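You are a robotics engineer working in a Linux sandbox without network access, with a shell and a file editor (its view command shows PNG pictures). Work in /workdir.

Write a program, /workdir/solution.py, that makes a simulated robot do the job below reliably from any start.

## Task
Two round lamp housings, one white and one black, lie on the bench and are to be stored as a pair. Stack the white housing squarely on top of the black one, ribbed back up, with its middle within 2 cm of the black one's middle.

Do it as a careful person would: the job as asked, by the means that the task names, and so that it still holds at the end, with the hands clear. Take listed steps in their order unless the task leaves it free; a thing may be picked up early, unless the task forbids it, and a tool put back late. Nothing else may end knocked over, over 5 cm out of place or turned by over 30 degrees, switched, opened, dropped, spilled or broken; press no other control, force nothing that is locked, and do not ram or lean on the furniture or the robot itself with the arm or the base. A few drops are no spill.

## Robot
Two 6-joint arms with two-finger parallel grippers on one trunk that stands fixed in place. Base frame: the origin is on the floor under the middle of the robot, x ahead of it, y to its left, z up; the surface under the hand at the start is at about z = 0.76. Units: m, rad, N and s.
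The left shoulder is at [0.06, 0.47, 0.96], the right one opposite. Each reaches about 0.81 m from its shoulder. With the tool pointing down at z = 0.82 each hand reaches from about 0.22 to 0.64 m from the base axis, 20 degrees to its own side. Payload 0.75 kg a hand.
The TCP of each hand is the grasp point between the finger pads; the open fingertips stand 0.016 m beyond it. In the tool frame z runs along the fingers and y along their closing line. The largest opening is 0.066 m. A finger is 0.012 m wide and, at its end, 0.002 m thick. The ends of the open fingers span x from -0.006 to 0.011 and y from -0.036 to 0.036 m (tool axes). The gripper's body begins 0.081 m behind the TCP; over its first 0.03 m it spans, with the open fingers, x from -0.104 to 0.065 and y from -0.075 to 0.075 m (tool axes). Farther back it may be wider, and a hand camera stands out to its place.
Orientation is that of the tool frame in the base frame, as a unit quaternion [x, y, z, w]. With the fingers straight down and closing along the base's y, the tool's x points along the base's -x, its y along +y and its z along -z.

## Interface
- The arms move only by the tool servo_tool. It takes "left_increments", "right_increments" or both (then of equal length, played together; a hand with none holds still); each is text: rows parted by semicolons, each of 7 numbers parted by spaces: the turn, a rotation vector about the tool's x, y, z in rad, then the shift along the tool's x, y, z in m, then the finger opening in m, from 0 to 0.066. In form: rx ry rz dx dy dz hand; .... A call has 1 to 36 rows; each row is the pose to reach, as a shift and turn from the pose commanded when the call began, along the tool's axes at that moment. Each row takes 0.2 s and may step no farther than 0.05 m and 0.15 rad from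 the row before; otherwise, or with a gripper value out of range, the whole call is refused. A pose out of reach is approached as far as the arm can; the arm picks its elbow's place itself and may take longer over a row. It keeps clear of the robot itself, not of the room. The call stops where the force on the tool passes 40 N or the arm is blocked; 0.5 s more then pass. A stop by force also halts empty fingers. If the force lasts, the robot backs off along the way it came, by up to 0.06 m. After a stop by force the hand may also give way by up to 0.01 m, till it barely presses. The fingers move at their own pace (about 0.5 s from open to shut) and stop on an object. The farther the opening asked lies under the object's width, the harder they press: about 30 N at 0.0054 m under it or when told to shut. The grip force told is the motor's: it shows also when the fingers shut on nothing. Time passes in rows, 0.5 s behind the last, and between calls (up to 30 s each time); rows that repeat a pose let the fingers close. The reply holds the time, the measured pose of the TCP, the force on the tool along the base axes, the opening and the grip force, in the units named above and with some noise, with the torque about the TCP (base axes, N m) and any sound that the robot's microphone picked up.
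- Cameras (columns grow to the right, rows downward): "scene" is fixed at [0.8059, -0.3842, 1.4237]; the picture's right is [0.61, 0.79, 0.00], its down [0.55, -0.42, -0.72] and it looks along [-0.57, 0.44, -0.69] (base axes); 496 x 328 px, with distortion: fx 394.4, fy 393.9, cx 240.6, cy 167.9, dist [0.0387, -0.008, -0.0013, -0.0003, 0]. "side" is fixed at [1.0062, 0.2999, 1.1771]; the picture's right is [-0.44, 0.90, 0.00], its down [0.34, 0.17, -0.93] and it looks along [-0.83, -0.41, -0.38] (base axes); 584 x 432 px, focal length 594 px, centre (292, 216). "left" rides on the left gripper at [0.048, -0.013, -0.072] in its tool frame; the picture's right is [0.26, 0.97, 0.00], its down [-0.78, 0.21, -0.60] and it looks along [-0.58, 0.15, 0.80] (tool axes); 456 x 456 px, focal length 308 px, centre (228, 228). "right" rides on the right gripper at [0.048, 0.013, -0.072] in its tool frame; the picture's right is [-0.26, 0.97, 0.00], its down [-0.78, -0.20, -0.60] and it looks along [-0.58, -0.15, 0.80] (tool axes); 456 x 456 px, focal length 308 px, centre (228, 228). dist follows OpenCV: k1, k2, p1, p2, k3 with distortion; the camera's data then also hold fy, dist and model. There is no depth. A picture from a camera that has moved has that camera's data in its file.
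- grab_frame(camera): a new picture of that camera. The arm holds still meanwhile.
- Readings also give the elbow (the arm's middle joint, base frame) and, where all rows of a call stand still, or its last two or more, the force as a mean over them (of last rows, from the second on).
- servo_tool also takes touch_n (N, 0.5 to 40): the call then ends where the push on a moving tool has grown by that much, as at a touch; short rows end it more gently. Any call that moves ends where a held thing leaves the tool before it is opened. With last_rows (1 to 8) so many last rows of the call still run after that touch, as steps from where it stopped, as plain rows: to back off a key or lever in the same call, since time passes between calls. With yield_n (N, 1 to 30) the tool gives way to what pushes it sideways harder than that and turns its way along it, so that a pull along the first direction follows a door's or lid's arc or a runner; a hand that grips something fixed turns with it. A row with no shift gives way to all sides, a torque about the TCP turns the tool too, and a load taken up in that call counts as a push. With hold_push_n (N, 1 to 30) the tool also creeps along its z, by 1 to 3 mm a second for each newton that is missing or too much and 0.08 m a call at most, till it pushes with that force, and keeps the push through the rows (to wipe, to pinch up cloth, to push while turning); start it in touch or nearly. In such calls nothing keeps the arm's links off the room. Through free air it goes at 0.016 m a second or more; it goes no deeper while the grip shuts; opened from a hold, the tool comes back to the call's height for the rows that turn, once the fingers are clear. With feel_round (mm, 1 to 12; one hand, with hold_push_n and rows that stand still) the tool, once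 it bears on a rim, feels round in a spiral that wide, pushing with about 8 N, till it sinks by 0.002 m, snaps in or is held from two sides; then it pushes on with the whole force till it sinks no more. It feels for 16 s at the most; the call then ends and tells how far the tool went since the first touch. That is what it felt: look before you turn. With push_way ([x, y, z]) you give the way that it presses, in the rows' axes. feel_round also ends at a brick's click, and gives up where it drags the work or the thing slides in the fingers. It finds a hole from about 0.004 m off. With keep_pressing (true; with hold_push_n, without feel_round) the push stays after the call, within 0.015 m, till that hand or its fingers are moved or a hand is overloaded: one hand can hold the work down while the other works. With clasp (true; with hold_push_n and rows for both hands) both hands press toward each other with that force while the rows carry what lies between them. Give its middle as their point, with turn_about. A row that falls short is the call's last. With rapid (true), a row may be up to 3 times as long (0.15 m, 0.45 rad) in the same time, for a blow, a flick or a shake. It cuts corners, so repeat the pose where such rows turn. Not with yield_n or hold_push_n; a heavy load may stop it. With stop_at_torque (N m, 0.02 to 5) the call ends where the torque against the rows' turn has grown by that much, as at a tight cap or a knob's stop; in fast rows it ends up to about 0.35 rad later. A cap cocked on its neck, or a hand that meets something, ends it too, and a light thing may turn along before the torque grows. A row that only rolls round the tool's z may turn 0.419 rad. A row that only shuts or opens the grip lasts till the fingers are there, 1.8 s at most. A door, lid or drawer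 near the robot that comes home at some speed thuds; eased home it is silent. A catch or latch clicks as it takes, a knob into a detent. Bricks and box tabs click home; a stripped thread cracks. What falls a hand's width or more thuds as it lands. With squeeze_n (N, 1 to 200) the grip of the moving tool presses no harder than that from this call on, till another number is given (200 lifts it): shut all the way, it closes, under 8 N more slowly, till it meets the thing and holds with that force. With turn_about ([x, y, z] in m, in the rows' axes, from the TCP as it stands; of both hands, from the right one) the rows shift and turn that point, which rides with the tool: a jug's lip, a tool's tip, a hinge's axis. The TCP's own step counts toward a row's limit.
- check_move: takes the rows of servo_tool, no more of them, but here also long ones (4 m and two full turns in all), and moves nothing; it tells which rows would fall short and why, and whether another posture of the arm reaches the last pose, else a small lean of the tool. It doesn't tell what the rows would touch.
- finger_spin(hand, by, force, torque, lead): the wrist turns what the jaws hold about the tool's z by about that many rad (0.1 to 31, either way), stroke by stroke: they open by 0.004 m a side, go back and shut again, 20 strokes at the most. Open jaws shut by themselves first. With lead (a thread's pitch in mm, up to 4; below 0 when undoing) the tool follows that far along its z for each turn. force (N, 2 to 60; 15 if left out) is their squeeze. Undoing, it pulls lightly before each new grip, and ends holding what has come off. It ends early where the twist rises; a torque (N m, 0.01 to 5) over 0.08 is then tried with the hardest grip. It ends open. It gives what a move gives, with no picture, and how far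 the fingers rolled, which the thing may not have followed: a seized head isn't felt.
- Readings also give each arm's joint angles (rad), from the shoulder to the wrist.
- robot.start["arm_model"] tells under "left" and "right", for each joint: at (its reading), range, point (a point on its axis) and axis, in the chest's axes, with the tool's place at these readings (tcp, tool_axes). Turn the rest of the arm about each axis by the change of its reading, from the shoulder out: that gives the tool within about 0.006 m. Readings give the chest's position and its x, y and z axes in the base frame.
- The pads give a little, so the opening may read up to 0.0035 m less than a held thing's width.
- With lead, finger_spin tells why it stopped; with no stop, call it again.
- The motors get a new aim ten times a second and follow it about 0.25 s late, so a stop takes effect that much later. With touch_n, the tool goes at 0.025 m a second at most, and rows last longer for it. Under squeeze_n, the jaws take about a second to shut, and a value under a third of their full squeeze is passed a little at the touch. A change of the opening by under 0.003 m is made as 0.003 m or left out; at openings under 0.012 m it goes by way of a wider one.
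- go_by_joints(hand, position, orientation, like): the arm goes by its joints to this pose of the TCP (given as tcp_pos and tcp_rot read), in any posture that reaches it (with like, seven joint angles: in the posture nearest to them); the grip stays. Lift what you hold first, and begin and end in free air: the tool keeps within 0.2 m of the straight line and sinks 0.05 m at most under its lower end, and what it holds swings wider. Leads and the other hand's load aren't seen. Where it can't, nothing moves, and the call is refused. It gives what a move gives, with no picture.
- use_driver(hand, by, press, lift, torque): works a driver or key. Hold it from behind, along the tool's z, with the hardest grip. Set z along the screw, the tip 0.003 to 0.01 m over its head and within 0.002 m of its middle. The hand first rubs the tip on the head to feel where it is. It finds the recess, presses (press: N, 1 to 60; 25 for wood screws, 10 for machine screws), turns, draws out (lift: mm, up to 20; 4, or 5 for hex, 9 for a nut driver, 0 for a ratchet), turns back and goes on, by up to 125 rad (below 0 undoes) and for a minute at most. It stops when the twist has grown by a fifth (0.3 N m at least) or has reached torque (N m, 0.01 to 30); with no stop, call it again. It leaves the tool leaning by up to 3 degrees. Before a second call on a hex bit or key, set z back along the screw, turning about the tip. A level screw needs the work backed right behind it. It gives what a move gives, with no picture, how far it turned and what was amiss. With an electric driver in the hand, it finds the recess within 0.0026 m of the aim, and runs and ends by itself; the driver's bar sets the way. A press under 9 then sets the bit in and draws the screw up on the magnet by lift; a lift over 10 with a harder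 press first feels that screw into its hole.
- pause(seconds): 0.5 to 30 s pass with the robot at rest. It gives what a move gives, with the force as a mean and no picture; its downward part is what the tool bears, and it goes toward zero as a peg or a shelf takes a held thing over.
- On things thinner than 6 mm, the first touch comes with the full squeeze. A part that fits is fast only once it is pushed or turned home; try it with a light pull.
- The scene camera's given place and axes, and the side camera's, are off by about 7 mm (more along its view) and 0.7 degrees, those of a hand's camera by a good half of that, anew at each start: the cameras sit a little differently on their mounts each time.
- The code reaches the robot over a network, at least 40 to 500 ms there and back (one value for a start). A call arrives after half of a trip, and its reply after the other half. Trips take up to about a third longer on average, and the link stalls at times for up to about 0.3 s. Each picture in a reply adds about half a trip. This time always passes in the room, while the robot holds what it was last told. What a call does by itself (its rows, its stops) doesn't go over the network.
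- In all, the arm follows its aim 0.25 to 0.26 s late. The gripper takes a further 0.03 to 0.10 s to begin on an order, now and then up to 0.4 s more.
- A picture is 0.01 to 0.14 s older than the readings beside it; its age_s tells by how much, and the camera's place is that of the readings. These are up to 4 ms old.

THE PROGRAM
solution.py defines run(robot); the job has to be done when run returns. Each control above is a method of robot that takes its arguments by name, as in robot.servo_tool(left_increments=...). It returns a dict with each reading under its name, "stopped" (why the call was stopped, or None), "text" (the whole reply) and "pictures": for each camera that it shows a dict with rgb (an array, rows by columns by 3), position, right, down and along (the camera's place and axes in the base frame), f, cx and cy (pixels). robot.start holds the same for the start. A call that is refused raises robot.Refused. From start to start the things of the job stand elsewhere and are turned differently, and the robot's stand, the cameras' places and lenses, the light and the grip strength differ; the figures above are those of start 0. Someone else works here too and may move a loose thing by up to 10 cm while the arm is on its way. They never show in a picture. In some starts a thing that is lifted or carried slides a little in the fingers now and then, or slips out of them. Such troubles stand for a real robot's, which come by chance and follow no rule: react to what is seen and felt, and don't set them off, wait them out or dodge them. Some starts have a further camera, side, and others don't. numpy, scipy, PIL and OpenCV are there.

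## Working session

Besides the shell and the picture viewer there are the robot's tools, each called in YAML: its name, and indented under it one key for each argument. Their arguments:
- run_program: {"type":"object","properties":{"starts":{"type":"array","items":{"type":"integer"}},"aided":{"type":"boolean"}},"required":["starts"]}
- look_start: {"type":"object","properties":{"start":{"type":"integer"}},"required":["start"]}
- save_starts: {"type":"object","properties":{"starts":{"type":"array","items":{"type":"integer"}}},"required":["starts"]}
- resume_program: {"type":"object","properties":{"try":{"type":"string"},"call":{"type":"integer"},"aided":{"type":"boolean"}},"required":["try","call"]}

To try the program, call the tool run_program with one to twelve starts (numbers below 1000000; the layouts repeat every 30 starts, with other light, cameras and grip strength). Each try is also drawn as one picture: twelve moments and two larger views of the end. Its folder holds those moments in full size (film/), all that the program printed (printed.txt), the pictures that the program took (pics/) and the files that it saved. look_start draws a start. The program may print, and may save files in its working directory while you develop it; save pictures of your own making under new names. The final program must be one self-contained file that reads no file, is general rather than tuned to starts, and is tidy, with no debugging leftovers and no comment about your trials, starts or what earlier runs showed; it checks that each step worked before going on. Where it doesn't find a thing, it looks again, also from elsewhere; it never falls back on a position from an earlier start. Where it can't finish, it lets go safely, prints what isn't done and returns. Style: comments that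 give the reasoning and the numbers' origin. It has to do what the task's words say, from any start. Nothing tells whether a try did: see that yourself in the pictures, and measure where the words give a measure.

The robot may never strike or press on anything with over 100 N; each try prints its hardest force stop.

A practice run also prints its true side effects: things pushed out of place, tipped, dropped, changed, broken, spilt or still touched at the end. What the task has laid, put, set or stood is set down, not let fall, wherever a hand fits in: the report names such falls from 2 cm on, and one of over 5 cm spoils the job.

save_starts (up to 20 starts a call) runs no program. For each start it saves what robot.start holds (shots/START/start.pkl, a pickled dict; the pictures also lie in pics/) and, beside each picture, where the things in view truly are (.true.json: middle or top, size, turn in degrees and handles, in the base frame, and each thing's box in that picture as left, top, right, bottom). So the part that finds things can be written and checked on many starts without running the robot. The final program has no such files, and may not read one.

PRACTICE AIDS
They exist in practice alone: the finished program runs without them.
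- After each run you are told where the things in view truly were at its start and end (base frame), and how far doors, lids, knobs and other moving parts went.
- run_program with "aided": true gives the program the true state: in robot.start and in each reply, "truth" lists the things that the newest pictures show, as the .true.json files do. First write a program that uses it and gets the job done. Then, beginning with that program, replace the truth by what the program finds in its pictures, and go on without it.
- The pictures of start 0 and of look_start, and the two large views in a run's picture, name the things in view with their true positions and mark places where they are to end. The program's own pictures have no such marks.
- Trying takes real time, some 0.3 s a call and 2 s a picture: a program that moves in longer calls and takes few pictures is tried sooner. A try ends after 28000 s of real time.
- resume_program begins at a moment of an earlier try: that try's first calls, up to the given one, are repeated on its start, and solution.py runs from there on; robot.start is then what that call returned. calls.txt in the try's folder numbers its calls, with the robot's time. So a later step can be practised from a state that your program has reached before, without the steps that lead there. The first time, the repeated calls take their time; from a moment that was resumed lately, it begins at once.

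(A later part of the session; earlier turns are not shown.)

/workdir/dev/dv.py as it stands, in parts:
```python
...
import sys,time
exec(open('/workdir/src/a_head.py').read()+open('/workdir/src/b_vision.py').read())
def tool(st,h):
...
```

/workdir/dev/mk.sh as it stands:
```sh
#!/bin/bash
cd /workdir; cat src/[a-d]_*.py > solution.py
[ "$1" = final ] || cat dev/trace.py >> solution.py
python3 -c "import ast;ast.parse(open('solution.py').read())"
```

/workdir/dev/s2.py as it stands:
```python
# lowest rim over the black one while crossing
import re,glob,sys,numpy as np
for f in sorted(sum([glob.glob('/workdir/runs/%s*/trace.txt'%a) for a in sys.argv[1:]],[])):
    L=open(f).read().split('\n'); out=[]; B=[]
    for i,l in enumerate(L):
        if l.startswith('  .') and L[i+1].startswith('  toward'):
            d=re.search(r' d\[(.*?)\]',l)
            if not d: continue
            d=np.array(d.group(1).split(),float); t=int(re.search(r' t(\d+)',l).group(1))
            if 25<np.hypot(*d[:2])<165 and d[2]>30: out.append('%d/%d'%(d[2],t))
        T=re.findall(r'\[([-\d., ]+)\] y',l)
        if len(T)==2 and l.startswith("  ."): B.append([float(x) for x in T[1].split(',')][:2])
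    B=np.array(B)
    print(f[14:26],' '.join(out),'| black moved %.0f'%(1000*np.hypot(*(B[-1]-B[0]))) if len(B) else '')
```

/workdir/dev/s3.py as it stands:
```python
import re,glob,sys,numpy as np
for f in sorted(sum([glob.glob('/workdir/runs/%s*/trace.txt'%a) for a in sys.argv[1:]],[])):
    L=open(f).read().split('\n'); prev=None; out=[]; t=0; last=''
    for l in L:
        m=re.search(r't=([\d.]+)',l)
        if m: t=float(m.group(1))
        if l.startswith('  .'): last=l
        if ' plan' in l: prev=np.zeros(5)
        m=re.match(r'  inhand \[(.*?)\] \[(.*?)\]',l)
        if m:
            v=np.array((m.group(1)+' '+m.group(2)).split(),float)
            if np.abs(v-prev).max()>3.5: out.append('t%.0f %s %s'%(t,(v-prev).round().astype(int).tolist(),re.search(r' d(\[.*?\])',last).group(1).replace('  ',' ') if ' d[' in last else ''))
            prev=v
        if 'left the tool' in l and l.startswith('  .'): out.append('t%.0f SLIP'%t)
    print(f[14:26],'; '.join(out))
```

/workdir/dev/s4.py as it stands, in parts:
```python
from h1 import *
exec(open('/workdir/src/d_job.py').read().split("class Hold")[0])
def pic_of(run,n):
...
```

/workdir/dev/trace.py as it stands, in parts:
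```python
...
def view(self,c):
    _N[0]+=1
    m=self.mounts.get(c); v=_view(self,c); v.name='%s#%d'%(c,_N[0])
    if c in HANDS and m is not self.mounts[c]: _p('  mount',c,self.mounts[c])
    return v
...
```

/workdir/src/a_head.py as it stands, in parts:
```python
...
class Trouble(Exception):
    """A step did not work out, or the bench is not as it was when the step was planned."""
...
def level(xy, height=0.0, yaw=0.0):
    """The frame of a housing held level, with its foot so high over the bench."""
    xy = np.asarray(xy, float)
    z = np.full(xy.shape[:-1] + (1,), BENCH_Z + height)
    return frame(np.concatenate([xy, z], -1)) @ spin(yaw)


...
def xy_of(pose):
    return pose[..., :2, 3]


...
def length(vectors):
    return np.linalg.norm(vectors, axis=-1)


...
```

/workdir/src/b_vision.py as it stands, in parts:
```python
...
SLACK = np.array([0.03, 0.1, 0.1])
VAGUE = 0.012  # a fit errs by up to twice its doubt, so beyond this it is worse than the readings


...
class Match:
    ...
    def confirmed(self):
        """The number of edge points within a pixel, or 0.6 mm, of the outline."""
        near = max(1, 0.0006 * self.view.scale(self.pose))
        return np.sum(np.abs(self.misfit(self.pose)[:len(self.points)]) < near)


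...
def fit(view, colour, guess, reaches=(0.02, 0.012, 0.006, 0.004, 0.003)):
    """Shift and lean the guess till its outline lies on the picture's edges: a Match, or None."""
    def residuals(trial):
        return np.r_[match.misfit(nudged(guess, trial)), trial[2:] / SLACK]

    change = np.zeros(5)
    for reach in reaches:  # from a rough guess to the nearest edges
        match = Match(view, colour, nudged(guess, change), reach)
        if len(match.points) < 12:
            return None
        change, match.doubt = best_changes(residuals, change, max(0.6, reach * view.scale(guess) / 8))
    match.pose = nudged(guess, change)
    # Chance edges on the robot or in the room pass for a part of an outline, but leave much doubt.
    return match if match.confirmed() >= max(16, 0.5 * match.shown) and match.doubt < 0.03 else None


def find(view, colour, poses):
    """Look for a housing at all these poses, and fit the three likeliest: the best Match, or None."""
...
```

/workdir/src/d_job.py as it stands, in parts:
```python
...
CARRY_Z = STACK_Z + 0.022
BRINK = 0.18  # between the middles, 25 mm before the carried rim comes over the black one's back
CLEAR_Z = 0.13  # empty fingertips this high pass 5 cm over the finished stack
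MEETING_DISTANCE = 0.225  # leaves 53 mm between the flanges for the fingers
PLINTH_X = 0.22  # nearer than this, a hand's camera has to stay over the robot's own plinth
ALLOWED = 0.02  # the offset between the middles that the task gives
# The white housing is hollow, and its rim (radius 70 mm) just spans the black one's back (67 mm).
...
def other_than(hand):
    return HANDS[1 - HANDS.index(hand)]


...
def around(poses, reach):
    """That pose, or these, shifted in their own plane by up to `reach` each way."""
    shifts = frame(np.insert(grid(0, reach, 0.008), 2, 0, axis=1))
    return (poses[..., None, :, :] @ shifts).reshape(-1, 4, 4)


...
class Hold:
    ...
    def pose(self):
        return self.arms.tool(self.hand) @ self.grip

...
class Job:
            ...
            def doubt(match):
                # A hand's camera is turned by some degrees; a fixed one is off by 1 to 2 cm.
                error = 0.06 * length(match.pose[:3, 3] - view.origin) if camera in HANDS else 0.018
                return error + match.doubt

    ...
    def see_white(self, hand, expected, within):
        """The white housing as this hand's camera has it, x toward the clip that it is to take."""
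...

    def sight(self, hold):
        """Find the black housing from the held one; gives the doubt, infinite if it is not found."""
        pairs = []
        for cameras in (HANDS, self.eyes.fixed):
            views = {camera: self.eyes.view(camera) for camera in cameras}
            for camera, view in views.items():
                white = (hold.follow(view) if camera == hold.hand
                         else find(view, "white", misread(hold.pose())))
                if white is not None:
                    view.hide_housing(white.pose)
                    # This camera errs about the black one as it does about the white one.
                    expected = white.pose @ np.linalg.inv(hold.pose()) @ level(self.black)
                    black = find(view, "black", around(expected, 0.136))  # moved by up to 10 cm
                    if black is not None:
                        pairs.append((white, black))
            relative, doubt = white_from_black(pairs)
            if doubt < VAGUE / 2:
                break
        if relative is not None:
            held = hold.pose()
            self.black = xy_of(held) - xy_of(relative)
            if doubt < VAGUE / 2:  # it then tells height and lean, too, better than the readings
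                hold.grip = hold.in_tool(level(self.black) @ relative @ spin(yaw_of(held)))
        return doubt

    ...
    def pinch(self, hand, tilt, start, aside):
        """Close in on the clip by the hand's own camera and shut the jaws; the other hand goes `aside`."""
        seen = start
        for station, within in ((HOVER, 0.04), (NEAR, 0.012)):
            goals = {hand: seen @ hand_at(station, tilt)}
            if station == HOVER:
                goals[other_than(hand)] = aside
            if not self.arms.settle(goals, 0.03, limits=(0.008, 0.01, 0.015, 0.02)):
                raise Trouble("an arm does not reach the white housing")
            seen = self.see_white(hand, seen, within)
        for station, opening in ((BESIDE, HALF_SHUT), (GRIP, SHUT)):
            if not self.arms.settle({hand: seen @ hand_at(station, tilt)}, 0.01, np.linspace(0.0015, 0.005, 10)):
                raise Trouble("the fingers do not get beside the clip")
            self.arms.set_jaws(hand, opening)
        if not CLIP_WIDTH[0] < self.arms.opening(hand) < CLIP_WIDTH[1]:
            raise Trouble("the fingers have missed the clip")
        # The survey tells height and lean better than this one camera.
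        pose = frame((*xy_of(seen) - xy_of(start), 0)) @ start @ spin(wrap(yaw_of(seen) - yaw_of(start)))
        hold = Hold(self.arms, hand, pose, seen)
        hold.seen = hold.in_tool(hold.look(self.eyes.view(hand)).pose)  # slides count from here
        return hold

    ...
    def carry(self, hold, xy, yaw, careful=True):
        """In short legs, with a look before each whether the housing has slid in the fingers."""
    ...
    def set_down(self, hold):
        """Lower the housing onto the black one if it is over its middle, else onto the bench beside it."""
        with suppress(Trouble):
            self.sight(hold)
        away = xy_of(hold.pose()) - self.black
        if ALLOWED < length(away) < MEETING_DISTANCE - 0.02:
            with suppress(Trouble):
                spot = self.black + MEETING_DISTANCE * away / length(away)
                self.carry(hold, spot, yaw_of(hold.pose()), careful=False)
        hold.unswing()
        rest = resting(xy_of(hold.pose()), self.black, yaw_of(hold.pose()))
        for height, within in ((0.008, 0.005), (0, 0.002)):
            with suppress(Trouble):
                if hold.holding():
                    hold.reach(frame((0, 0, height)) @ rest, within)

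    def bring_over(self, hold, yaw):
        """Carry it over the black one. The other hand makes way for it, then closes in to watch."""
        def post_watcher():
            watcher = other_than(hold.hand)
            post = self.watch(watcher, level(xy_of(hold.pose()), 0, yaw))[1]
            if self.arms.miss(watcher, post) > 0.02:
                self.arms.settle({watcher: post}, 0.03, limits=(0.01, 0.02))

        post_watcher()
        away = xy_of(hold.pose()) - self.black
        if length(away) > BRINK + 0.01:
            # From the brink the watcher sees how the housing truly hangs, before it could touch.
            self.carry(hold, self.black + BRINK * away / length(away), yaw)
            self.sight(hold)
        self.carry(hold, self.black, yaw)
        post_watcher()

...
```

```bash
cd /workdir; python3 - <<'E'
p='src/b_vision.py'; s=open(p).read()
s=s.replace("""VAGUE = 0.012  # a fit errs by up to twice its doubt, so beyond this it is worse than the readings
""","""# A fit errs by up to twice its doubt. One that is SHARP tells height and lean better than the arms'
# readings; chance edges on the robot or in the room, taken for a housing, are more than VAGUE.
SHARP, VAGUE = 0.003, 0.025
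""")
s=s.replace("""    # Chance edges on the robot or in the room pass for a part of an outline, but leave much doubt.
    return match if match.confirmed() >= max(16, 0.5 * match.shown) and match.doubt < 0.03 else None
""","""    return match if match.confirmed() >= max(16, 0.5 * match.shown) and match.doubt < VAGUE else None
""")
open(p,'w').write(s)
p='src/d_job.py'; s=open(p).read()
s=s.replace("""BRINK = 0.18  # between the middles, 25 mm before the carried rim comes over the black one's back
""","")
old=s[s.index("        away = xy_of(hold.pose()) - self.black\n        if length(away) > BRINK"):s.index("        self.carry(hold, self.black, yaw)\n        post_watcher()")]
s=s.replace(old,"")
s=s.replace("""            if doubt < VAGUE / 2:
                break""","""            if doubt < 2 * SHARP:
                break""")
s=s.replace("""            if doubt < VAGUE / 2:  # it then tells height and lean, too, better than the readings
""","""            if doubt < SHARP:
""")
s=s.replace("""    def sight(self, hold):""",'''    def see_black(self, hand):
        """Make sure, as far as this hand's camera shows it, that the black housing is still there."""
        match = find(self.eyes.view(hand), "black", around(level(self.black), MOVED))
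        # The survey and this camera may each be 2 cm off.
        if match is not None and length(xy_of(match.pose) - self.black) > 0.04:
            raise Trouble("the black housing is not where it was")

    def sight(self, hold):''')
s=s.replace("""around(expected, 0.136))  # moved by up to 10 cm""","""around(expected, MOVED))""")
s=s.replace("""ALLOWED = 0.02 ""","""MOVED = 0.136  # the 10 cm that someone may move a housing by, and the cameras' errors
ALLOWED = 0.02 """)
s=s.replace("""            seen = self.see_white(hand, seen, within)
""","""            seen = self.see_white(hand, seen, within)
        self.see_black(other_than(hand))
""")
open(p,'w').write(s)
E
dev/mk.sh; sed -n '/def bring_over/,/def withdraw/p' src/d_job.py
```

```text
    def bring_over(self, hold, yaw):
        """Carry it over the black one. The other hand makes way for it, then closes in to watch."""
        def post_watcher():
            watcher = other_than(hold.hand)
            post = self.watch(watcher, level(xy_of(hold.pose()), 0, yaw))[1]
            if self.arms.miss(watcher, post) > 0.02:
                self.arms.settle({watcher: post}, 0.03, limits=(0.01, 0.02))

        post_watcher()
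        self.carry(hold, self.black, yaw)
        post_watcher()

    def seat(self, hold, yaw):
        """Look and correct by turns till it hovers just over the black one's middle, and let go."""
        # The joints move by jerks of about a millimetre, so it takes some tries to hit the middle.
        # With each look the limits widen a little, lest an arm that sticks badly try for ever.
        for leeway in np.linspace(1, 3, 16):
            doubt = self.sight(hold)
            if doubt > VAGUE:
                raise Trouble("the black housing is not to be seen from the held one")
            hold.check()
            self.arms.pause(0.5)  # for new readings, as the joints have crept meanwhile
            pose = hold.pose()
            aside, above = length(xy_of(pose) - self.black), pose[2, 3] - BENCH_Z - STACK_Z - GAP
            if max(aside / CENTRED, abs(above) / SURE, lean_of(pose) / LEVEL, doubt / SURE) < leeway:
                self.seatings += 1
                self.arms.set_jaws(hold.hand, OPEN)
                return
            if aside > 0.004:
                self.bring_over(hold, yaw)
            # From afar it stops 4 mm short, as the move itself changes the readings' errors.
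            short = 0.004 if aside > 0.004 or above > 0.006 else 0
            goal = level(self.black, STACK_Z + GAP + short, yaw)
            for _ in range(3 if short else 12):
                miss = hold.toward(goal)
                if miss < 0.0015 * leeway and length(xy_of(hold.pose() - goal)) < CENTRED * leeway:
                    break
            if miss > 0.01:
                break
        raise Trouble("the white housing does not come to rest over the black one's middle")

    def withdraw(self, height=CLEAR_Z):
```

```bash
cd /workdir; python3 - <<'E'
p='src/d_job.py'; s=open(p).read()
s=s.replace("""                self.bring_over(hold, yaw)
            # From afar""","""                self.bring_over(hold, yaw)
                if doubt > SHARP:  # not known well enough to go down on
                    continue
            # From afar""")
open(p,'w').write(s)
E
dev/mk.sh; cat > dev/sum.sh <<'E'
#!/bin/bash
cd /workdir; python3 dev/s2.py $1; python3 dev/s3.py $1 | grep -v "t $\|/ $"; for d in runs/$1_*; do echo "$d $(grep RELEASE $d/trace.txt | sed 's/.*RELEASE t=\([0-9]*\).* t\([0-9]*\) \[.* d\(\[.*\]\)/\1s \3 t\2/' | tr -s ' ' | tr '\n' ';') norel $(grep -c norel $d/trace.txt)"; done
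E
chmod +x dev/sum.sh
```

```text
(no output)
```

run_program:
  starts: [22,26]
  aided: true

```text
start 22: the program ran to its end; ended at 169 s after 113 calls; force stops 0; side effects: none; picture: runs/026_start22/film.png
truly, at the start (base frame, m): downlight housing middle [0.568, 0.172, 0.781], turned 140.0 degrees; downlight housing middle [0.433, -0.193, 0.78], turned 138.0 degrees; spring clip middle [0.374, -0.14, 0.783], turned to -0.0 degrees (shut 0.0, open 145.0); spring clip middle [0.492, -0.246, 0.783], turned to -0.0 degrees (shut 0.0, open 145.0); spring clip middle [0.508, 0.223, 0.785], turned to -0.0 degrees (shut 0.0, open 145.0); spring clip middle [0.629, 0.121, 0.783], turned to -0.0 degrees (shut 0.0, open 145.0)
truly, at the end (base frame, m): downlight housing middle [0.434, -0.193, 0.819], turned 110.0 degrees; downlight housing middle [0.433, -0.193, 0.78], turned 138.0 degrees; spring clip middle [0.461, -0.267, 0.822], turned to -0.0 degrees (shut 0.0, open 145.0); spring clip middle [0.406, -0.118, 0.822], turned to -0.0 degrees (shut 0.0, open 145.0); spring clip middle [0.492, -0.246, 0.783], turned to -0.0 degrees (shut 0.0, open 145.0); spring clip middle [0.374, -0.14, 0.783], turned to -0.0 degrees (shut 0.0, open 145.0); polybag middle [0.475, -0.696, 0.76]
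truly, parts that move: spring clip turns from 0 (shut) to 145 (open) degrees: -0 at the start, -0 to -0 on the way, -0 at the end; spring clip turns from 0 (shut) to 145 (open) degrees: -0 at the start, -0 to -0 on the way, -0 at the end; spring clip turns from 0 (shut) to 145 (open) degrees: -0 at the start, -0 to -0 on the way, -0 at the end; spring clip turns from 0 (shut) to 145 (open) degrees: -0 at the start, -0 to -0 on the way, -0 at the end; spring clip turns from 0 (shut) to 145 (open) degrees: 1 at the start, 1 to 1 on the way, 1 at the end; spring clip turns from 0 (shut) to 145 (open) degrees: -0 at the start, -0 to -0 on the way, -0 at the end; spring clip turns from 0 (shut) to 145 (open) degrees: -0 at the start, -0 to -0 on the way, -0 at the end; spring clip turns from 0 (shut) to 145 (open) degrees: -0 at the start, -0 to -0 on the way, -0 at the end
The left hand carries the white housing beside the black one.
The right hand carries the white housing onto the black one.
Done: the white housing lies on the black one, 1 mm off its middle and 0 degrees off level.

start 26: the program ran to its end; ended at 199 s after 116 calls; force stops 0; side effects: none; picture: runs/026_start26/film.png
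truly, at the start (base frame, m): downlight housing middle [0.518, 0.172, 0.781], turned 140.0 degrees; downlight housing middle [0.456, -0.131, 0.78], turned 14.0 degrees; spring clip middle [0.458, 0.223, 0.785], turned to -0.0 degrees (shut 0.0, open 145.0); spring clip middle [0.379, -0.15, 0.783], turned to -0.0 degrees (shut 0.0, open 145.0); spring clip middle [0.579, 0.121, 0.783], turned to -0.0 degrees (shut 0.0, open 145.0); spring clip middle [0.533, -0.112, 0.783], turned to -0.0 degrees (shut 0.0, open 145.0)
truly, at the end (base frame, m): downlight housing middle [0.397, -0.147, 0.819], turned 98.0 degrees; downlight housing middle [0.397, -0.147, 0.78], turned 14.0 degrees; spring clip middle [0.386, -0.068, 0.822], turned to -0.0 degrees (shut 0.0, open 145.0); spring clip middle [0.408, -0.225, 0.822], turned to -0.0 degrees (shut 0.0, open 145.0); spring clip middle [0.474, -0.129, 0.783], turned to -0.0 degrees (shut 0.0, open 145.0); spring clip middle [0.32, -0.166, 0.783], turned to -0.0 degrees (shut 0.0, open 145.0); polybag middle [0.425, -0.696, 0.76]
truly, parts that move: spring clip turns from 0 (shut) to 145 (open) degrees: -0 at the start, -0 to -0 on the way, -0 at the end; spring clip turns from 0 (shut) to 145 (open) degrees: -0 at the start, -0 to -0 on the way, -0 at the end; spring clip turns from 0 (shut) to 145 (open) degrees: -0 at the start, -0 to -0 on the way, -0 at the end; spring clip turns from 0 (shut) to 145 (open) degrees: -0 at the start, -0 to -0 on the way, -0 at the end; spring clip turns from 0 (shut) to 145 (open) degrees: -0 at the start, -0 to -0 on the way, -0 at the end; spring clip turns from 0 (shut) to 145 (open) degrees: -0 at the start, -0 to -0 on the way, -0 at the end; spring clip turns from 0 (shut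) to 145 (open) degrees: 0.7 at the start, 0.7 to 0.7 on the way, 0.7 at the end; spring clip turns from 0 (shut) to 145 (open) degrees: -0 at the start, -0 to -0 on the way, -0 at the end
The left hand carries the white housing beside the black one.
The right hand carries the white housing onto the black one.
Looking again, as the black housing is not where it was.
The left hand carries the white housing onto the black one.
Done: the white housing lies on the black one, 1 mm off its middle and 1 degrees off level.
```

run_program:
  starts: [23,24,27,29,0,12,16,17,6,1]
  aided: true

```text
start 23: the program ran to its end; ended at 194 s after 120 calls; force stops 0; side effects: none; picture: runs/027_start23/film.png
truly, at the start (base frame, m): downlight housing middle [0.518, 0.172, 0.781], turned 140.0 degrees; downlight housing middle [0.469, -0.138, 0.78], turned -67.0 degrees; spring clip middle [0.438, -0.065, 0.783], turned to -0.0 degrees (shut 0.0, open 145.0); spring clip middle [0.5, -0.211, 0.783], turned to -0.0 degrees (shut 0.0, open 145.0); spring clip middle [0.458, 0.223, 0.785], turned to -0.0 degrees (shut 0.0, open 145.0); spring clip middle [0.579, 0.121, 0.783], turned to -0.0 degrees (shut 0.0, open 145.0)
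truly, at the end (base frame, m): downlight housing middle [0.469, -0.139, 0.819], turned 81.0 degrees; downlight housing middle [0.469, -0.138, 0.78], turned -67.0 degrees; spring clip middle [0.456, -0.217, 0.822], turned to -0.0 degrees (shut 0.0, open 145.0); spring clip middle [0.482, -0.061, 0.822], turned to -0.0 degrees (shut 0.0, open 145.0); spring clip middle [0.438, -0.065, 0.783], turned to -0.0 degrees (shut 0.0, open 145.0); spring clip middle [0.5, -0.211, 0.783], turned to -0.0 degrees (shut 0.0, open 145.0); polybag middle [0.425, -0.696, 0.76]
truly, parts that move: spring clip turns from 0 (shut) to 145 (open) degrees: -0 at the start, -0 to -0 on the way, -0 at the end; spring clip turns from 0 (shut) to 145 (open) degrees: -0 at the start, -0 to -0 on the way, -0 at the end; spring clip turns from 0 (shut) to 145 (open) degrees: -0 at the start, -0 to -0 on the way, -0 at the end; spring clip turns from 0 (shut) to 145 (open) degrees: -0 at the start, -0 to -0 on the way, -0 at the end; spring clip turns from 0 (shut) to 145 (open) degrees: -0 at the start, -0 to -0 on the way, -0 at the end; spring clip turns from 0 (shut) to 145 (open) degrees: -0 at the start, -0 to -0 on the way, -0 at the end; spring clip turns from 0 (shut) to 145 (open) degrees: -0 at the start, -0 to -0 on the way, -0 at the end; spring clip turns from 0 (shut) to 145 (open) degrees: 0 at the start, 0 to 0 on the way, 0 at the end
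The left hand carries the white housing beside the black one.
The right hand carries the white housing onto the black one.
Done: the white housing lies on the black one, 1 mm off its middle and 1 degrees off level.

start 24: the program ran to its end; ended at 77 s after 61 calls; force stops 0; side effects: none; picture: runs/027_start24/film.png
truly, at the start (base frame, m): downlight housing middle [0.468, 0.222, 0.781], turned 140.0 degrees; downlight housing middle [0.401, -0.054, 0.781], turned -65.0 degrees; spring clip middle [0.408, 0.273, 0.785], turned to -0.0 degrees (shut 0.0, open 145.0); spring clip middle [0.367, 0.018, 0.784], turned to -0.0 degrees (shut 0.0, open 145.0); spring clip middle [0.435, -0.126, 0.783], turned to -0.0 degrees (shut 0.0, open 145.0); spring clip middle [0.529, 0.171, 0.783], turned to -0.0 degrees (shut 0.0, open 145.0)
truly, at the end (base frame, m): downlight housing middle [0.401, -0.055, 0.82], turned 139.0 degrees; downlight housing middle [0.401, -0.054, 0.781], turned -65.0 degrees; spring clip middle [0.341, -0.003, 0.823], turned to -0.0 degrees (shut 0.0, open 145.0); spring clip middle [0.461, -0.107, 0.823], turned to -0.0 degrees (shut 0.0, open 145.0); spring clip middle [0.367, 0.018, 0.784], turned to -0.0 degrees (shut 0.0, open 145.0); spring clip middle [0.435, -0.126, 0.783], turned to -0.0 degrees (shut 0.0, open 145.0)
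truly, parts that move: spring clip turns from 0 (shut) to 145 (open) degrees: -0 at the start, -0 to -0 on the way, -0 at the end; spring clip turns from 0 (shut) to 145 (open) degrees: -0 at the start, -0 to -0 on the way, -0 at the end; spring clip turns from 0 (shut) to 145 (open) degrees: -0 at the start, -0 to -0 on the way, -0 at the end; spring clip turns from 0 (shut) to 145 (open) degrees: -0 at the start, -0 to -0 on the way, -0 at the end; spring clip turns from 0 (shut) to 145 (open) degrees: -0 at the start, -0 to -0 on the way, -0 at the end; spring clip turns from 0 (shut) to 145 (open) degrees: -0 at the start, -0 to -0 on the way, -0 at the end; spring clip turns from 0 (shut) to 145 (open) degrees: -0 at the start, -0 to -0 on the way, -0 at the end; spring clip turns from 0 (shut) to 145 (open) degrees: 1 at the start, 1 to 1 on the way, 1 at the end
The left hand carries the white housing onto the black one.
Done: the white housing lies on the black one, 0 mm off its middle and 0 degrees off level.

start 27: the program ran to its end; ended at 304 s after 198 calls; force stops 0; side effects: none; picture: runs/027_start27/film.png
truly, at the start (base frame, m): downlight housing middle [0.518, 0.172, 0.781], turned 140.0 degrees; downlight housing middle [0.465, -0.154, 0.78], turned 129.0 degrees; spring clip middle [0.415, -0.092, 0.783], turned to -0.0 degrees (shut 0.0, open 145.0); spring clip middle [0.458, 0.223, 0.785], turned to -0.0 degrees (shut 0.0, open 145.0); spring clip middle [0.514, -0.216, 0.783], turned to -0.0 degrees (shut 0.0, open 145.0); spring clip middle [0.579, 0.121, 0.783], turned to -0.0 degrees (shut 0.0, open 145.0)
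truly, at the end (base frame, m): downlight housing middle [0.469, -0.163, 0.819], turned 95.0 degrees; downlight housing middle [0.469, -0.162, 0.78], turned 127.0 degrees; spring clip middle [0.475, -0.241, 0.822], turned to -0.0 degrees (shut 0.0, open 145.0); spring clip middle [0.463, -0.084, 0.822], turned to -0.0 degrees (shut 0.0, open 145.0); spring clip middle [0.517, -0.225, 0.783], turned to -0.0 degrees (shut 0.0, open 145.0); spring clip middle [0.421, -0.099, 0.783], turned to -0.0 degrees (shut 0.0, open 145.0)
truly, parts that move: spring clip turns from 0 (shut) to 145 (open) degrees: -0 at the start, -0 to -0 on the way, -0 at the end; spring clip turns from 0 (shut) to 145 (open) degrees: -0 at the start, -0 to -0 on the way, -0 at the end; spring clip turns from 0 (shut) to 145 (open) degrees: -0 at the start, -0 to -0 on the way, -0 at the end; spring clip turns from 0 (shut) to 145 (open) degrees: -0 at the start, -0 to -0 on the way, -0 at the end; spring clip turns from 0 (shut) to 145 (open) degrees: -0 at the start, -0 to -0 on the way, -0 at the end; spring clip turns from 0 (shut) to 145 (open) degrees: -0 at the start, -0 to -0 on the way, -0 at the end; spring clip turns from 0 (shut) to 145 (open) degrees: 0.7 at the start, 0.7 to 0.7 on the way, 0.7 at the end; spring clip turns from 0 (shut) to 145 (open) degrees: -0 at the start, -0 to -0 on the way, -0 at the end
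The left hand carries the white housing beside the black one.
The right hand carries the white housing onto the black one.
Looking again, as a move did not run to its end: stopped in row 9 (right hand): the held thing left the tool; the commanded pose is now the measured one.
The right hand carries the white housing onto the black one.
Looking again, as a move did not run to its end: stopped in row 9 (right hand): the held thing left the tool; the commanded pose is now the measured one.
The right hand carries the white housing onto the black one.
Done: the white housing lies on the black one, 1 mm off its middle and 1 degrees off level.

start 29: the program ran to its end; ended at 126 s after 77 calls; force stops 0; side effects: none; picture: runs/027_start29/film.png
truly, at the start (base frame, m): downlight housing middle [0.518, 0.272, 0.781], turned 140.0 degrees; downlight housing middle [0.392, -0.111, 0.78], turned 78.0 degrees; spring clip middle [0.458, 0.323, 0.785], turned to -0.0 degrees (shut 0.0, open 145.0); spring clip middle [0.408, -0.033, 0.783], turned to -0.0 degrees (shut 0.0, open 145.0); spring clip middle [0.376, -0.189, 0.783], turned to -0.0 degrees (shut 0.0, open 145.0); spring clip middle [0.579, 0.221, 0.783], turned to -0.0 degrees (shut 0.0, open 145.0)
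truly, at the end (base frame, m): downlight housing middle [0.391, -0.111, 0.819], turned 137.0 degrees; downlight housing middle [0.392, -0.111, 0.78], turned 78.0 degrees; spring clip middle [0.333, -0.058, 0.822], turned to -0.0 degrees (shut 0.0, open 145.0); spring clip middle [0.449, -0.165, 0.822], turned to -0.0 degrees (shut 0.0, open 145.0); spring clip middle [0.408, -0.033, 0.783], turned to -0.0 degrees (shut 0.0, open 145.0); spring clip middle [0.376, -0.189, 0.783], turned to -0.0 degrees (shut 0.0, open 145.0); polybag middle [0.425, -0.596, 0.76]
truly, parts that move: spring clip turns from 0 (shut) to 145 (open) degrees: -0 at the start, -0 to -0 on the way, -0 at the end; spring clip turns from 0 (shut) to 145 (open) degrees: -0 at the start, -0 to -0 on the way, -0 at the end; spring clip turns from 0 (shut) to 145 (open) degrees: -0 at the start, -0 to -0 on the way, -0 at the end; spring clip turns from 0 (shut) to 145 (open) degrees: -0 at the start, -0 to -0 on the way, -0 at the end; spring clip turns from 0 (shut) to 145 (open) degrees: -0 at the start, -0 to -0 on the way, -0 at the end; spring clip turns from 0 (shut) to 145 (open) degrees: -0 at the start, -0 to -0 on the way, -0 at the end; spring clip turns from 0 (shut) to 145 (open) degrees: -0 at the start, -0 to -0 on the way, -0 at the end; spring clip turns from 0 (shut) to 145 (open) degrees: -0 at the start, -0 to -0 on the way, -0 at the end
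The left hand carries the white housing onto the black one.
Done: the white housing lies on the black one, 1 mm off its middle and 0 degrees off level.

start 0: the program ran to its end; ended at 168 s after 122 calls; force stops 0; side effects: none; picture: runs/027_start0/film.png
truly, at the start (base frame, m): downlight housing middle [0.468, 0.122, 0.781], turned 140.0 degrees; downlight housing middle [0.38, -0.169, 0.78], turned 100.0 degrees; spring clip middle [0.408, 0.173, 0.785], turned to -0.0 degrees (shut 0.0, open 145.0); spring clip middle [0.367, -0.091, 0.783], turned to -0.0 degrees (shut 0.0, open 145.0); spring clip middle [0.393, -0.247, 0.783], turned to -0.0 degrees (shut 0.0, open 145.0); spring clip middle [0.529, 0.071, 0.783], turned to -0.0 degrees (shut 0.0, open 145.0)
truly, at the end (base frame, m): downlight housing middle [0.325, -0.17, 0.819], turned 123.0 degrees; downlight housing middle [0.324, -0.171, 0.78], turned 98.0 degrees; spring clip middle [0.369, -0.237, 0.822], turned to -0.0 degrees (shut 0.0, open 145.0); spring clip middle [0.282, -0.104, 0.822], turned to -0.0 degrees (shut 0.0, open 145.0); spring clip middle [0.335, -0.249, 0.783], turned to -0.0 degrees (shut 0.0, open 145.0); spring clip middle [0.313, -0.092, 0.783], turned to -0.0 degrees (shut 0.0, open 145.0)
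truly, parts that move: spring clip turns from 0 (shut) to 145 (open) degrees: -0 at the start, -0 to -0 on the way, -0 at the end; spring clip turns from 0 (shut) to 145 (open) degrees: -0 at the start, -0 to -0 on the way, -0 at the end; spring clip turns from 0 (shut) to 145 (open) degrees: -0 at the start, -0 to -0 on the way, -0 at the end; spring clip turns from 0 (shut) to 145 (open) degrees: -0 at the start, -0 to -0 on the way, -0 at the end; spring clip turns from 0 (shut) to 145 (open) degrees: -0 at the start, -0 to -0 on the way, -0 at the end; spring clip turns from 0 (shut) to 145 (open) degrees: -0 at the start, -0 to -0 on the way, -0 at the end; spring clip turns from 0 (shut) to 145 (open) degrees: -0 at the start, -0 to -0 on the way, -0 at the end; spring clip turns from 0 (shut) to 145 (open) degrees: -0 at the start, -0 to -0 on the way, -0 at the end
The left hand carries the white housing beside the black one.
The right hand carries the white housing onto the black one.
Looking again, as the black housing is not where it was.
The right hand carries the white housing onto the black one.
Done: the white housing lies on the black one, 1 mm off its middle and 1 degrees off level.

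start 12: the program ran to its end; ended at 119 s after 73 calls; force stops 0; side effects: none; picture: runs/027_start12/film.png
truly, at the start (base frame, m): downlight housing middle [0.518, 0.172, 0.781], turned 140.0 degrees; downlight housing middle [0.451, -0.13, 0.78], turned -77.0 degrees; spring clip middle [0.433, -0.053, 0.783], turned to -0.0 degrees (shut 0.0, open 145.0); spring clip middle [0.469, -0.207, 0.783], turned to -0.0 degrees (shut 0.0, open 145.0)
truly, at the end (base frame, m): downlight housing middle [0.451, -0.13, 0.819], turned 128.0 degrees; downlight housing middle [0.451, -0.13, 0.78], turned -77.0 degrees; spring clip middle [0.402, -0.068, 0.822], turned to -0.0 degrees (shut 0.0, open 145.0); spring clip middle [0.499, -0.193, 0.822], turned to -0.0 degrees (shut 0.0, open 145.0); spring clip middle [0.433, -0.053, 0.783], turned to -0.0 degrees (shut 0.0, open 145.0); spring clip middle [0.469, -0.207, 0.783], turned to -0.0 degrees (shut 0.0, open 145.0)
truly, parts that move: spring clip turns from 0 (shut) to 145 (open) degrees: -0 at the start, -0 to -0 on the way, -0 at the end; spring clip turns from 0 (shut) to 145 (open) degrees: -0 at the start, -0 to -0 on the way, -0 at the end; spring clip turns from 0 (shut) to 145 (open) degrees: -0 at the start, -0 to -0 on the way, -0 at the end; spring clip turns from 0 (shut) to 145 (open) degrees: -0 at the start, -0 to -0 on the way, -0 at the end; spring clip turns from 0 (shut) to 145 (open) degrees: 0.1 at the start, 0 to 0.1 on the way, 0 at the end; spring clip turns from 0 (shut) to 145 (open) degrees: -0 at the start, -0 to -0 on the way, -0 at the end; spring clip turns from 0 (shut) to 145 (open) degrees: 1.1 at the start, 1.1 to 1.1 on the way, 1.1 at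 the end; spring clip turns from 0 (shut) to 145 (open) degrees: -0 at the start, -0 to -0 on the way, -0 at the end
The left hand carries the white housing onto the black one.
Done: the white housing lies on the black one, 0 mm off its middle and 0 degrees off level.

start 16: the program ran to its end; ended at 148 s after 103 calls; force stops 0; side effects: none; picture: runs/027_start16/film.png
truly, at the start (base frame, m): downlight housing middle [0.468, 0.422, 0.781], turned 140.0 degrees; downlight housing middle [0.364, -0.166, 0.78], turned -145.0 degrees; spring clip middle [0.429, -0.12, 0.783], turned to -0.0 degrees (shut 0.0, open 145.0); spring clip middle [0.299, -0.212, 0.783], turned to -0.0 degrees (shut 0.0, open 145.0); spring clip middle [0.408, 0.473, 0.785], turned to -0.0 degrees (shut 0.0, open 145.0); spring clip middle [0.529, 0.371, 0.783], turned to -0.0 degrees (shut 0.0, open 145.0)
truly, at the end (base frame, m): downlight housing middle [0.364, -0.166, 0.819], turned 83.0 degrees; downlight housing middle [0.364, -0.166, 0.78], turned -145.0 degrees; spring clip middle [0.373, -0.088, 0.822], turned to -0.0 degrees (shut 0.0, open 145.0); spring clip middle [0.354, -0.245, 0.822], turned to -0.0 degrees (shut 0.0, open 145.0); spring clip middle [0.429, -0.12, 0.783], turned to -0.0 degrees (shut 0.0, open 145.0); polybag middle [0.375, -0.446, 0.76]; spring clip middle [0.299, -0.212, 0.783], turned to -0.0 degrees (shut 0.0, open 145.0); check scale middle [0.335, -0.7, 0.769], turned -90.0 degrees; count key middle [0.576, -0.645, 0.818], slid to -0.0 (shut 0.0, open 0.007); polybag middle [0.68, -0.426, 0.76]
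truly, parts that move: spring clip turns from 0 (shut) to 145 (open) degrees: -0 at the start, -0 to -0 on the way, -0 at the end; spring clip turns from 0 (shut) to 145 (open) degrees: -0 at the start, -0 to -0 on the way, -0 at the end; spring clip turns from 0 (shut) to 145 (open) degrees: -0 at the start, -0 to -0 on the way, 0 at the end; spring clip turns from 0 (shut) to 145 (open) degrees: -0 at the start, -0 to -0 on the way, -0 at the end; spring clip turns from 0 (shut) to 145 (open) degrees: -0 at the start, -0 to -0 on the way, -0 at the end; spring clip turns from 0 (shut) to 145 (open) degrees: 0.4 at the start, 0.4 to 0.4 on the way, 0.4 at the end; spring clip turns from 0 (shut) to 145 (open) degrees: -0 at the start, -0 to -0 on the way, -0 at the end; spring clip turns from 0 (shut) to 145 (open) degrees: -0 at the start, -0 to -0 on the way, -0 at the end
The left hand carries the white housing onto the black one.
Done: the white housing lies on the black one, 1 mm off its middle and 1 degrees off level.

start 17: the program ran to its end; ended at 218 s after 150 calls; force stops 0; side effects: none; picture: runs/027_start17/film.png
truly, at the start (base frame, m): downlight housing middle [0.468, 0.422, 0.781], turned 140.0 degrees; downlight housing middle [0.331, -0.067, 0.78], turned 179.0 degrees; spring clip middle [0.252, -0.066, 0.783], turned to -0.0 degrees (shut 0.0, open 145.0); spring clip middle [0.41, -0.068, 0.783], turned to -0.0 degrees (shut 0.0, open 145.0); spring clip middle [0.408, 0.473, 0.785], turned to -0.0 degrees (shut 0.0, open 145.0); spring clip middle [0.529, 0.371, 0.783], turned to -0.0 degrees (shut 0.0, open 145.0)
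truly, at the end (base frame, m): downlight housing middle [0.331, -0.066, 0.819], turned 128.0 degrees; downlight housing middle [0.331, -0.067, 0.78], turned 179.0 degrees; spring clip middle [0.283, -0.003, 0.822], turned to -0.0 degrees (shut 0.0, open 145.0); spring clip middle [0.38, -0.129, 0.822], turned to -0.0 degrees (shut 0.0, open 145.0); spring clip middle [0.252, -0.066, 0.783], turned to -0.0 degrees (shut 0.0, open 145.0); spring clip middle [0.41, -0.068, 0.783], turned to -0.0 degrees (shut 0.0, open 145.0); polybag middle [0.375, -0.446, 0.76]; polybag middle [0.68, -0.426, 0.76]
truly, parts that move: spring clip turns from 0 (shut) to 145 (open) degrees: -0 at the start, -0 to -0 on the way, -0 at the end; spring clip turns from 0 (shut) to 145 (open) degrees: -0 at the start, -0 to -0 on the way, -0 at the end; spring clip turns from 0 (shut) to 145 (open) degrees: -0 at the start, -0 to -0 on the way, -0 at the end; spring clip turns from 0 (shut) to 145 (open) degrees: -0 at the start, -0 to -0 on the way, -0 at the end; spring clip turns from 0 (shut) to 145 (open) degrees: -0 at the start, -0 to -0 on the way, -0 at the end; spring clip turns from 0 (shut) to 145 (open) degrees: -0 at the start, -0 to -0 on the way, -0 at the end; spring clip turns from 0 (shut) to 145 (open) degrees: -0 at the start, -0 to -0 on the way, -0 at the end; spring clip turns from 0 (shut) to 145 (open) degrees: -0 at the start, -0 to -0 on the way, -0 at the end
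The left hand carries the white housing onto the black one.
Looking again, as a move did not run to its end: stopped in row 6 (left hand): the held thing left the tool; the commanded pose is now the measured one.
The left hand carries the white housing onto the black one.
Looking again, as a move did not run to its end: stopped in row 6 (left hand): the held thing left the tool; the commanded pose is now the measured one.
The left hand carries the white housing onto the black one.
Looking again, as a move did not run to its end: stopped in row 9 (left hand): the held thing left the tool; the commanded pose is now the measured one.
The left hand carries the white housing onto the black one.
Done: the white housing lies on the black one, 1 mm off its middle and 1 degrees off level.

start 6: the program ran to its end; ended at 118 s after 81 calls; force stops 0; side effects: none; picture: runs/027_start6/film.png
truly, at the start (base frame, m): downlight housing middle [0.468, 0.322, 0.781], turned 140.0 degrees; downlight housing middle [0.399, -0.067, 0.78], turned 74.0 degrees; spring clip middle [0.408, 0.373, 0.785], turned to -0.0 degrees (shut 0.0, open 145.0); spring clip middle [0.42, 0.009, 0.783], turned to -0.0 degrees (shut 0.0, open 145.0); spring clip middle [0.378, -0.143, 0.783], turned to -0.0 degrees (shut 0.0, open 145.0); spring clip middle [0.529, 0.271, 0.783], turned to -0.0 degrees (shut 0.0, open 145.0)
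truly, at the end (base frame, m): downlight housing middle [0.399, -0.067, 0.819], turned 141.0 degrees; downlight housing middle [0.399, -0.067, 0.78], turned 74.0 degrees; spring clip middle [0.337, -0.018, 0.822], turned to -0.0 degrees (shut 0.0, open 145.0); spring clip middle [0.46, -0.117, 0.822], turned to -0.0 degrees (shut 0.0, open 145.0); spring clip middle [0.378, -0.143, 0.783], turned to -0.0 degrees (shut 0.0, open 145.0); spring clip middle [0.42, 0.009, 0.783], turned to -0.0 degrees (shut 0.0, open 145.0); polybag middle [0.68, -0.526, 0.76]
truly, parts that move: spring clip turns from 0 (shut) to 145 (open) degrees: -0 at the start, -0 to -0 on the way, -0 at the end; spring clip turns from 0 (shut) to 145 (open) degrees: -0 at the start, -0 to -0 on the way, -0 at the end; spring clip turns from 0 (shut) to 145 (open) degrees: -0 at the start, -0 to -0 on the way, -0 at the end; spring clip turns from 0 (shut) to 145 (open) degrees: -0 at the start, -0 to -0 on the way, -0 at the end; spring clip turns from 0 (shut) to 145 (open) degrees: -0 at the start, -0 to -0 on the way, -0 at the end; spring clip turns from 0 (shut) to 145 (open) degrees: -0 at the start, -0 to -0 on the way, -0 at the end; spring clip turns from 0 (shut) to 145 (open) degrees: -0 at the start, -0 to -0 on the way, -0 at the end; spring clip turns from 0 (shut) to 145 (open) degrees: 0.8 at the start, 0.8 to 0.8 on the way, 0.8 at the end
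The left hand carries the white housing onto the black one.
Done: the white housing lies on the black one, 0 mm off its middle and 0 degrees off level.

start 1: the program ran to its end; ended at 169 s after 115 calls; force stops 0; side effects: none; picture: runs/027_start1/film.png
truly, at the start (base frame, m): downlight housing middle [0.518, 0.172, 0.781], turned 140.0 degrees; downlight housing middle [0.352, -0.109, 0.78], turned 3.0 degrees; spring clip middle [0.273, -0.113, 0.783], turned to -0.0 degrees (shut 0.0, open 145.0); spring clip middle [0.458, 0.223, 0.785], turned to -0.0 degrees (shut 0.0, open 145.0); spring clip middle [0.431, -0.105, 0.783], turned to -0.0 degrees (shut 0.0, open 145.0); spring clip middle [0.579, 0.121, 0.783], turned to -0.0 degrees (shut 0.0, open 145.0)
truly, at the end (base frame, m): downlight housing middle [0.352, -0.109, 0.819], turned 142.0 degrees; downlight housing middle [0.353, -0.109, 0.78], turned 3.0 degrees; spring clip middle [0.29, -0.06, 0.822], turned to -0.0 degrees (shut 0.0, open 145.0); spring clip middle [0.414, -0.158, 0.822], turned to -0.0 degrees (shut 0.0, open 145.0); spring clip middle [0.274, -0.113, 0.783], turned to -0.0 degrees (shut 0.0, open 145.0); spring clip middle [0.432, -0.105, 0.783], turned to -0.0 degrees (shut 0.0, open 145.0)
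truly, parts that move: spring clip turns from 0 (shut) to 145 (open) degrees: -0 at the start, -0 to -0 on the way, -0 at the end; spring clip turns from 0 (shut) to 145 (open) degrees: -0 at the start, -0 to -0 on the way, -0 at the end; spring clip turns from 0 (shut) to 145 (open) degrees: -0 at the start, -0 to -0 on the way, -0 at the end; spring clip turns from 0 (shut) to 145 (open) degrees: -0 at the start, -0 to -0 on the way, -0 at the end; spring clip turns from 0 (shut) to 145 (open) degrees: 0 at the start, 0 to 0 on the way, 0 at the end; spring clip turns from 0 (shut) to 145 (open) degrees: 1.5 at the start, 1.5 to 1.5 on the way, 1.5 at the end; spring clip turns from 0 (shut) to 145 (open) degrees: -0 at the start, -0 to -0 on the way, -0 at the end; spring clip turns from 0 (shut) to 145 (open) degrees: -0 at the start, -0 to -0 on the way, -0 at the end
The left hand carries the white housing onto the black one.
The left hand carries the white housing onto the black one.
Done: the white housing lies on the black one, 1 mm off its middle and 0 degrees off level.
```

```bash
cd /workdir; dev/sum.sh 026; dev/sum.sh 027
```

```text
026_start22/ 66/2 65/2 61/3 64/2 | black moved 0
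026_start26/ 60/2 60/1 60/2 61/2 | black moved 61
runs/026_start22 155s [ 0 -1 41] t0; norel 0
runs/026_start26 184s [ 0 0 41] t1; norel 0
027_start0/t 63/0 63/1 63/2 65/2 64/2 | black moved 56
027_start1/t 64/1 65/1 64/1 66/1 | black moved 1
027_start12/ 63/1 65/1 64/1 62/1 | black moved 0
027_start16/  
027_start17/ 64/1 63/1 63/1 64/1 | black moved 0
027_start23/ 64/1 65/1 64/1 66/2 | black moved 0
027_start24/ 63/2 64/1 64/2 66/2 | black moved 0
027_start27/ 69/1 63/1 66/2 69/2 65/2 65/3 | black moved 9
027_start29/ 67/1 64/1 66/1 67/1 | black moved 0
027_start6/t 62/3 64/3 65/2 65/2 | black moved 0
027_start17/ t29 SLIP; t61 [3, 0, -7, -1, -6] [133 488 54]; t64 SLIP; t100 SLIP
027_start23/ t35 [2, 1, -6, 0, -4] [ 50 311 55]; t123 [2, 0, -8, 2, -5] [ 5 193 59]; t154 [0, 0, -4, 0, -2] [ 0 0 43]
027_start27/ t51 [3, -1, -9, 0, -7] [ 18 256 52]; t127 SLIP; t166 SLIP
027_start29/ t46 [2, -1, -6, 0, -5] [104 315 55]; t79 [2, 0, -4, 0, -3] [-2 -1 60]
runs/027_start0 155s [ 0 0 41] t1; norel 0
runs/027_start1 99s [-1 0 41] t1;155s [-1 0 42] t0; norel 0
runs/027_start12 104s [ 0 0 43] t1; norel 0
runs/027_start16  RELEASE t=135.1 [-0.07 -0.19 43.1 ] [-0. -0.2] yaw 80 [0.364, -0.166, 0.822] y83.0 t1 [0.364, -0.166, 0.78] y-145.0 t0 [0.335, -0.7, 0.769] y-90.0 t0; norel 0
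runs/027_start17 204s [ 0 1 42] t0; norel 0
runs/027_start23 179s [ 0 -1 41] t1; norel 0
runs/027_start24 65s [ 0 -1 42] t2; norel 0
runs/027_start27 291s [ 0 -1 42] t1; norel 0
runs/027_start29 111s [-1 0 40] t1; norel 0
runs/027_start6 105s [ 0 0 41] t1; norel 0
```

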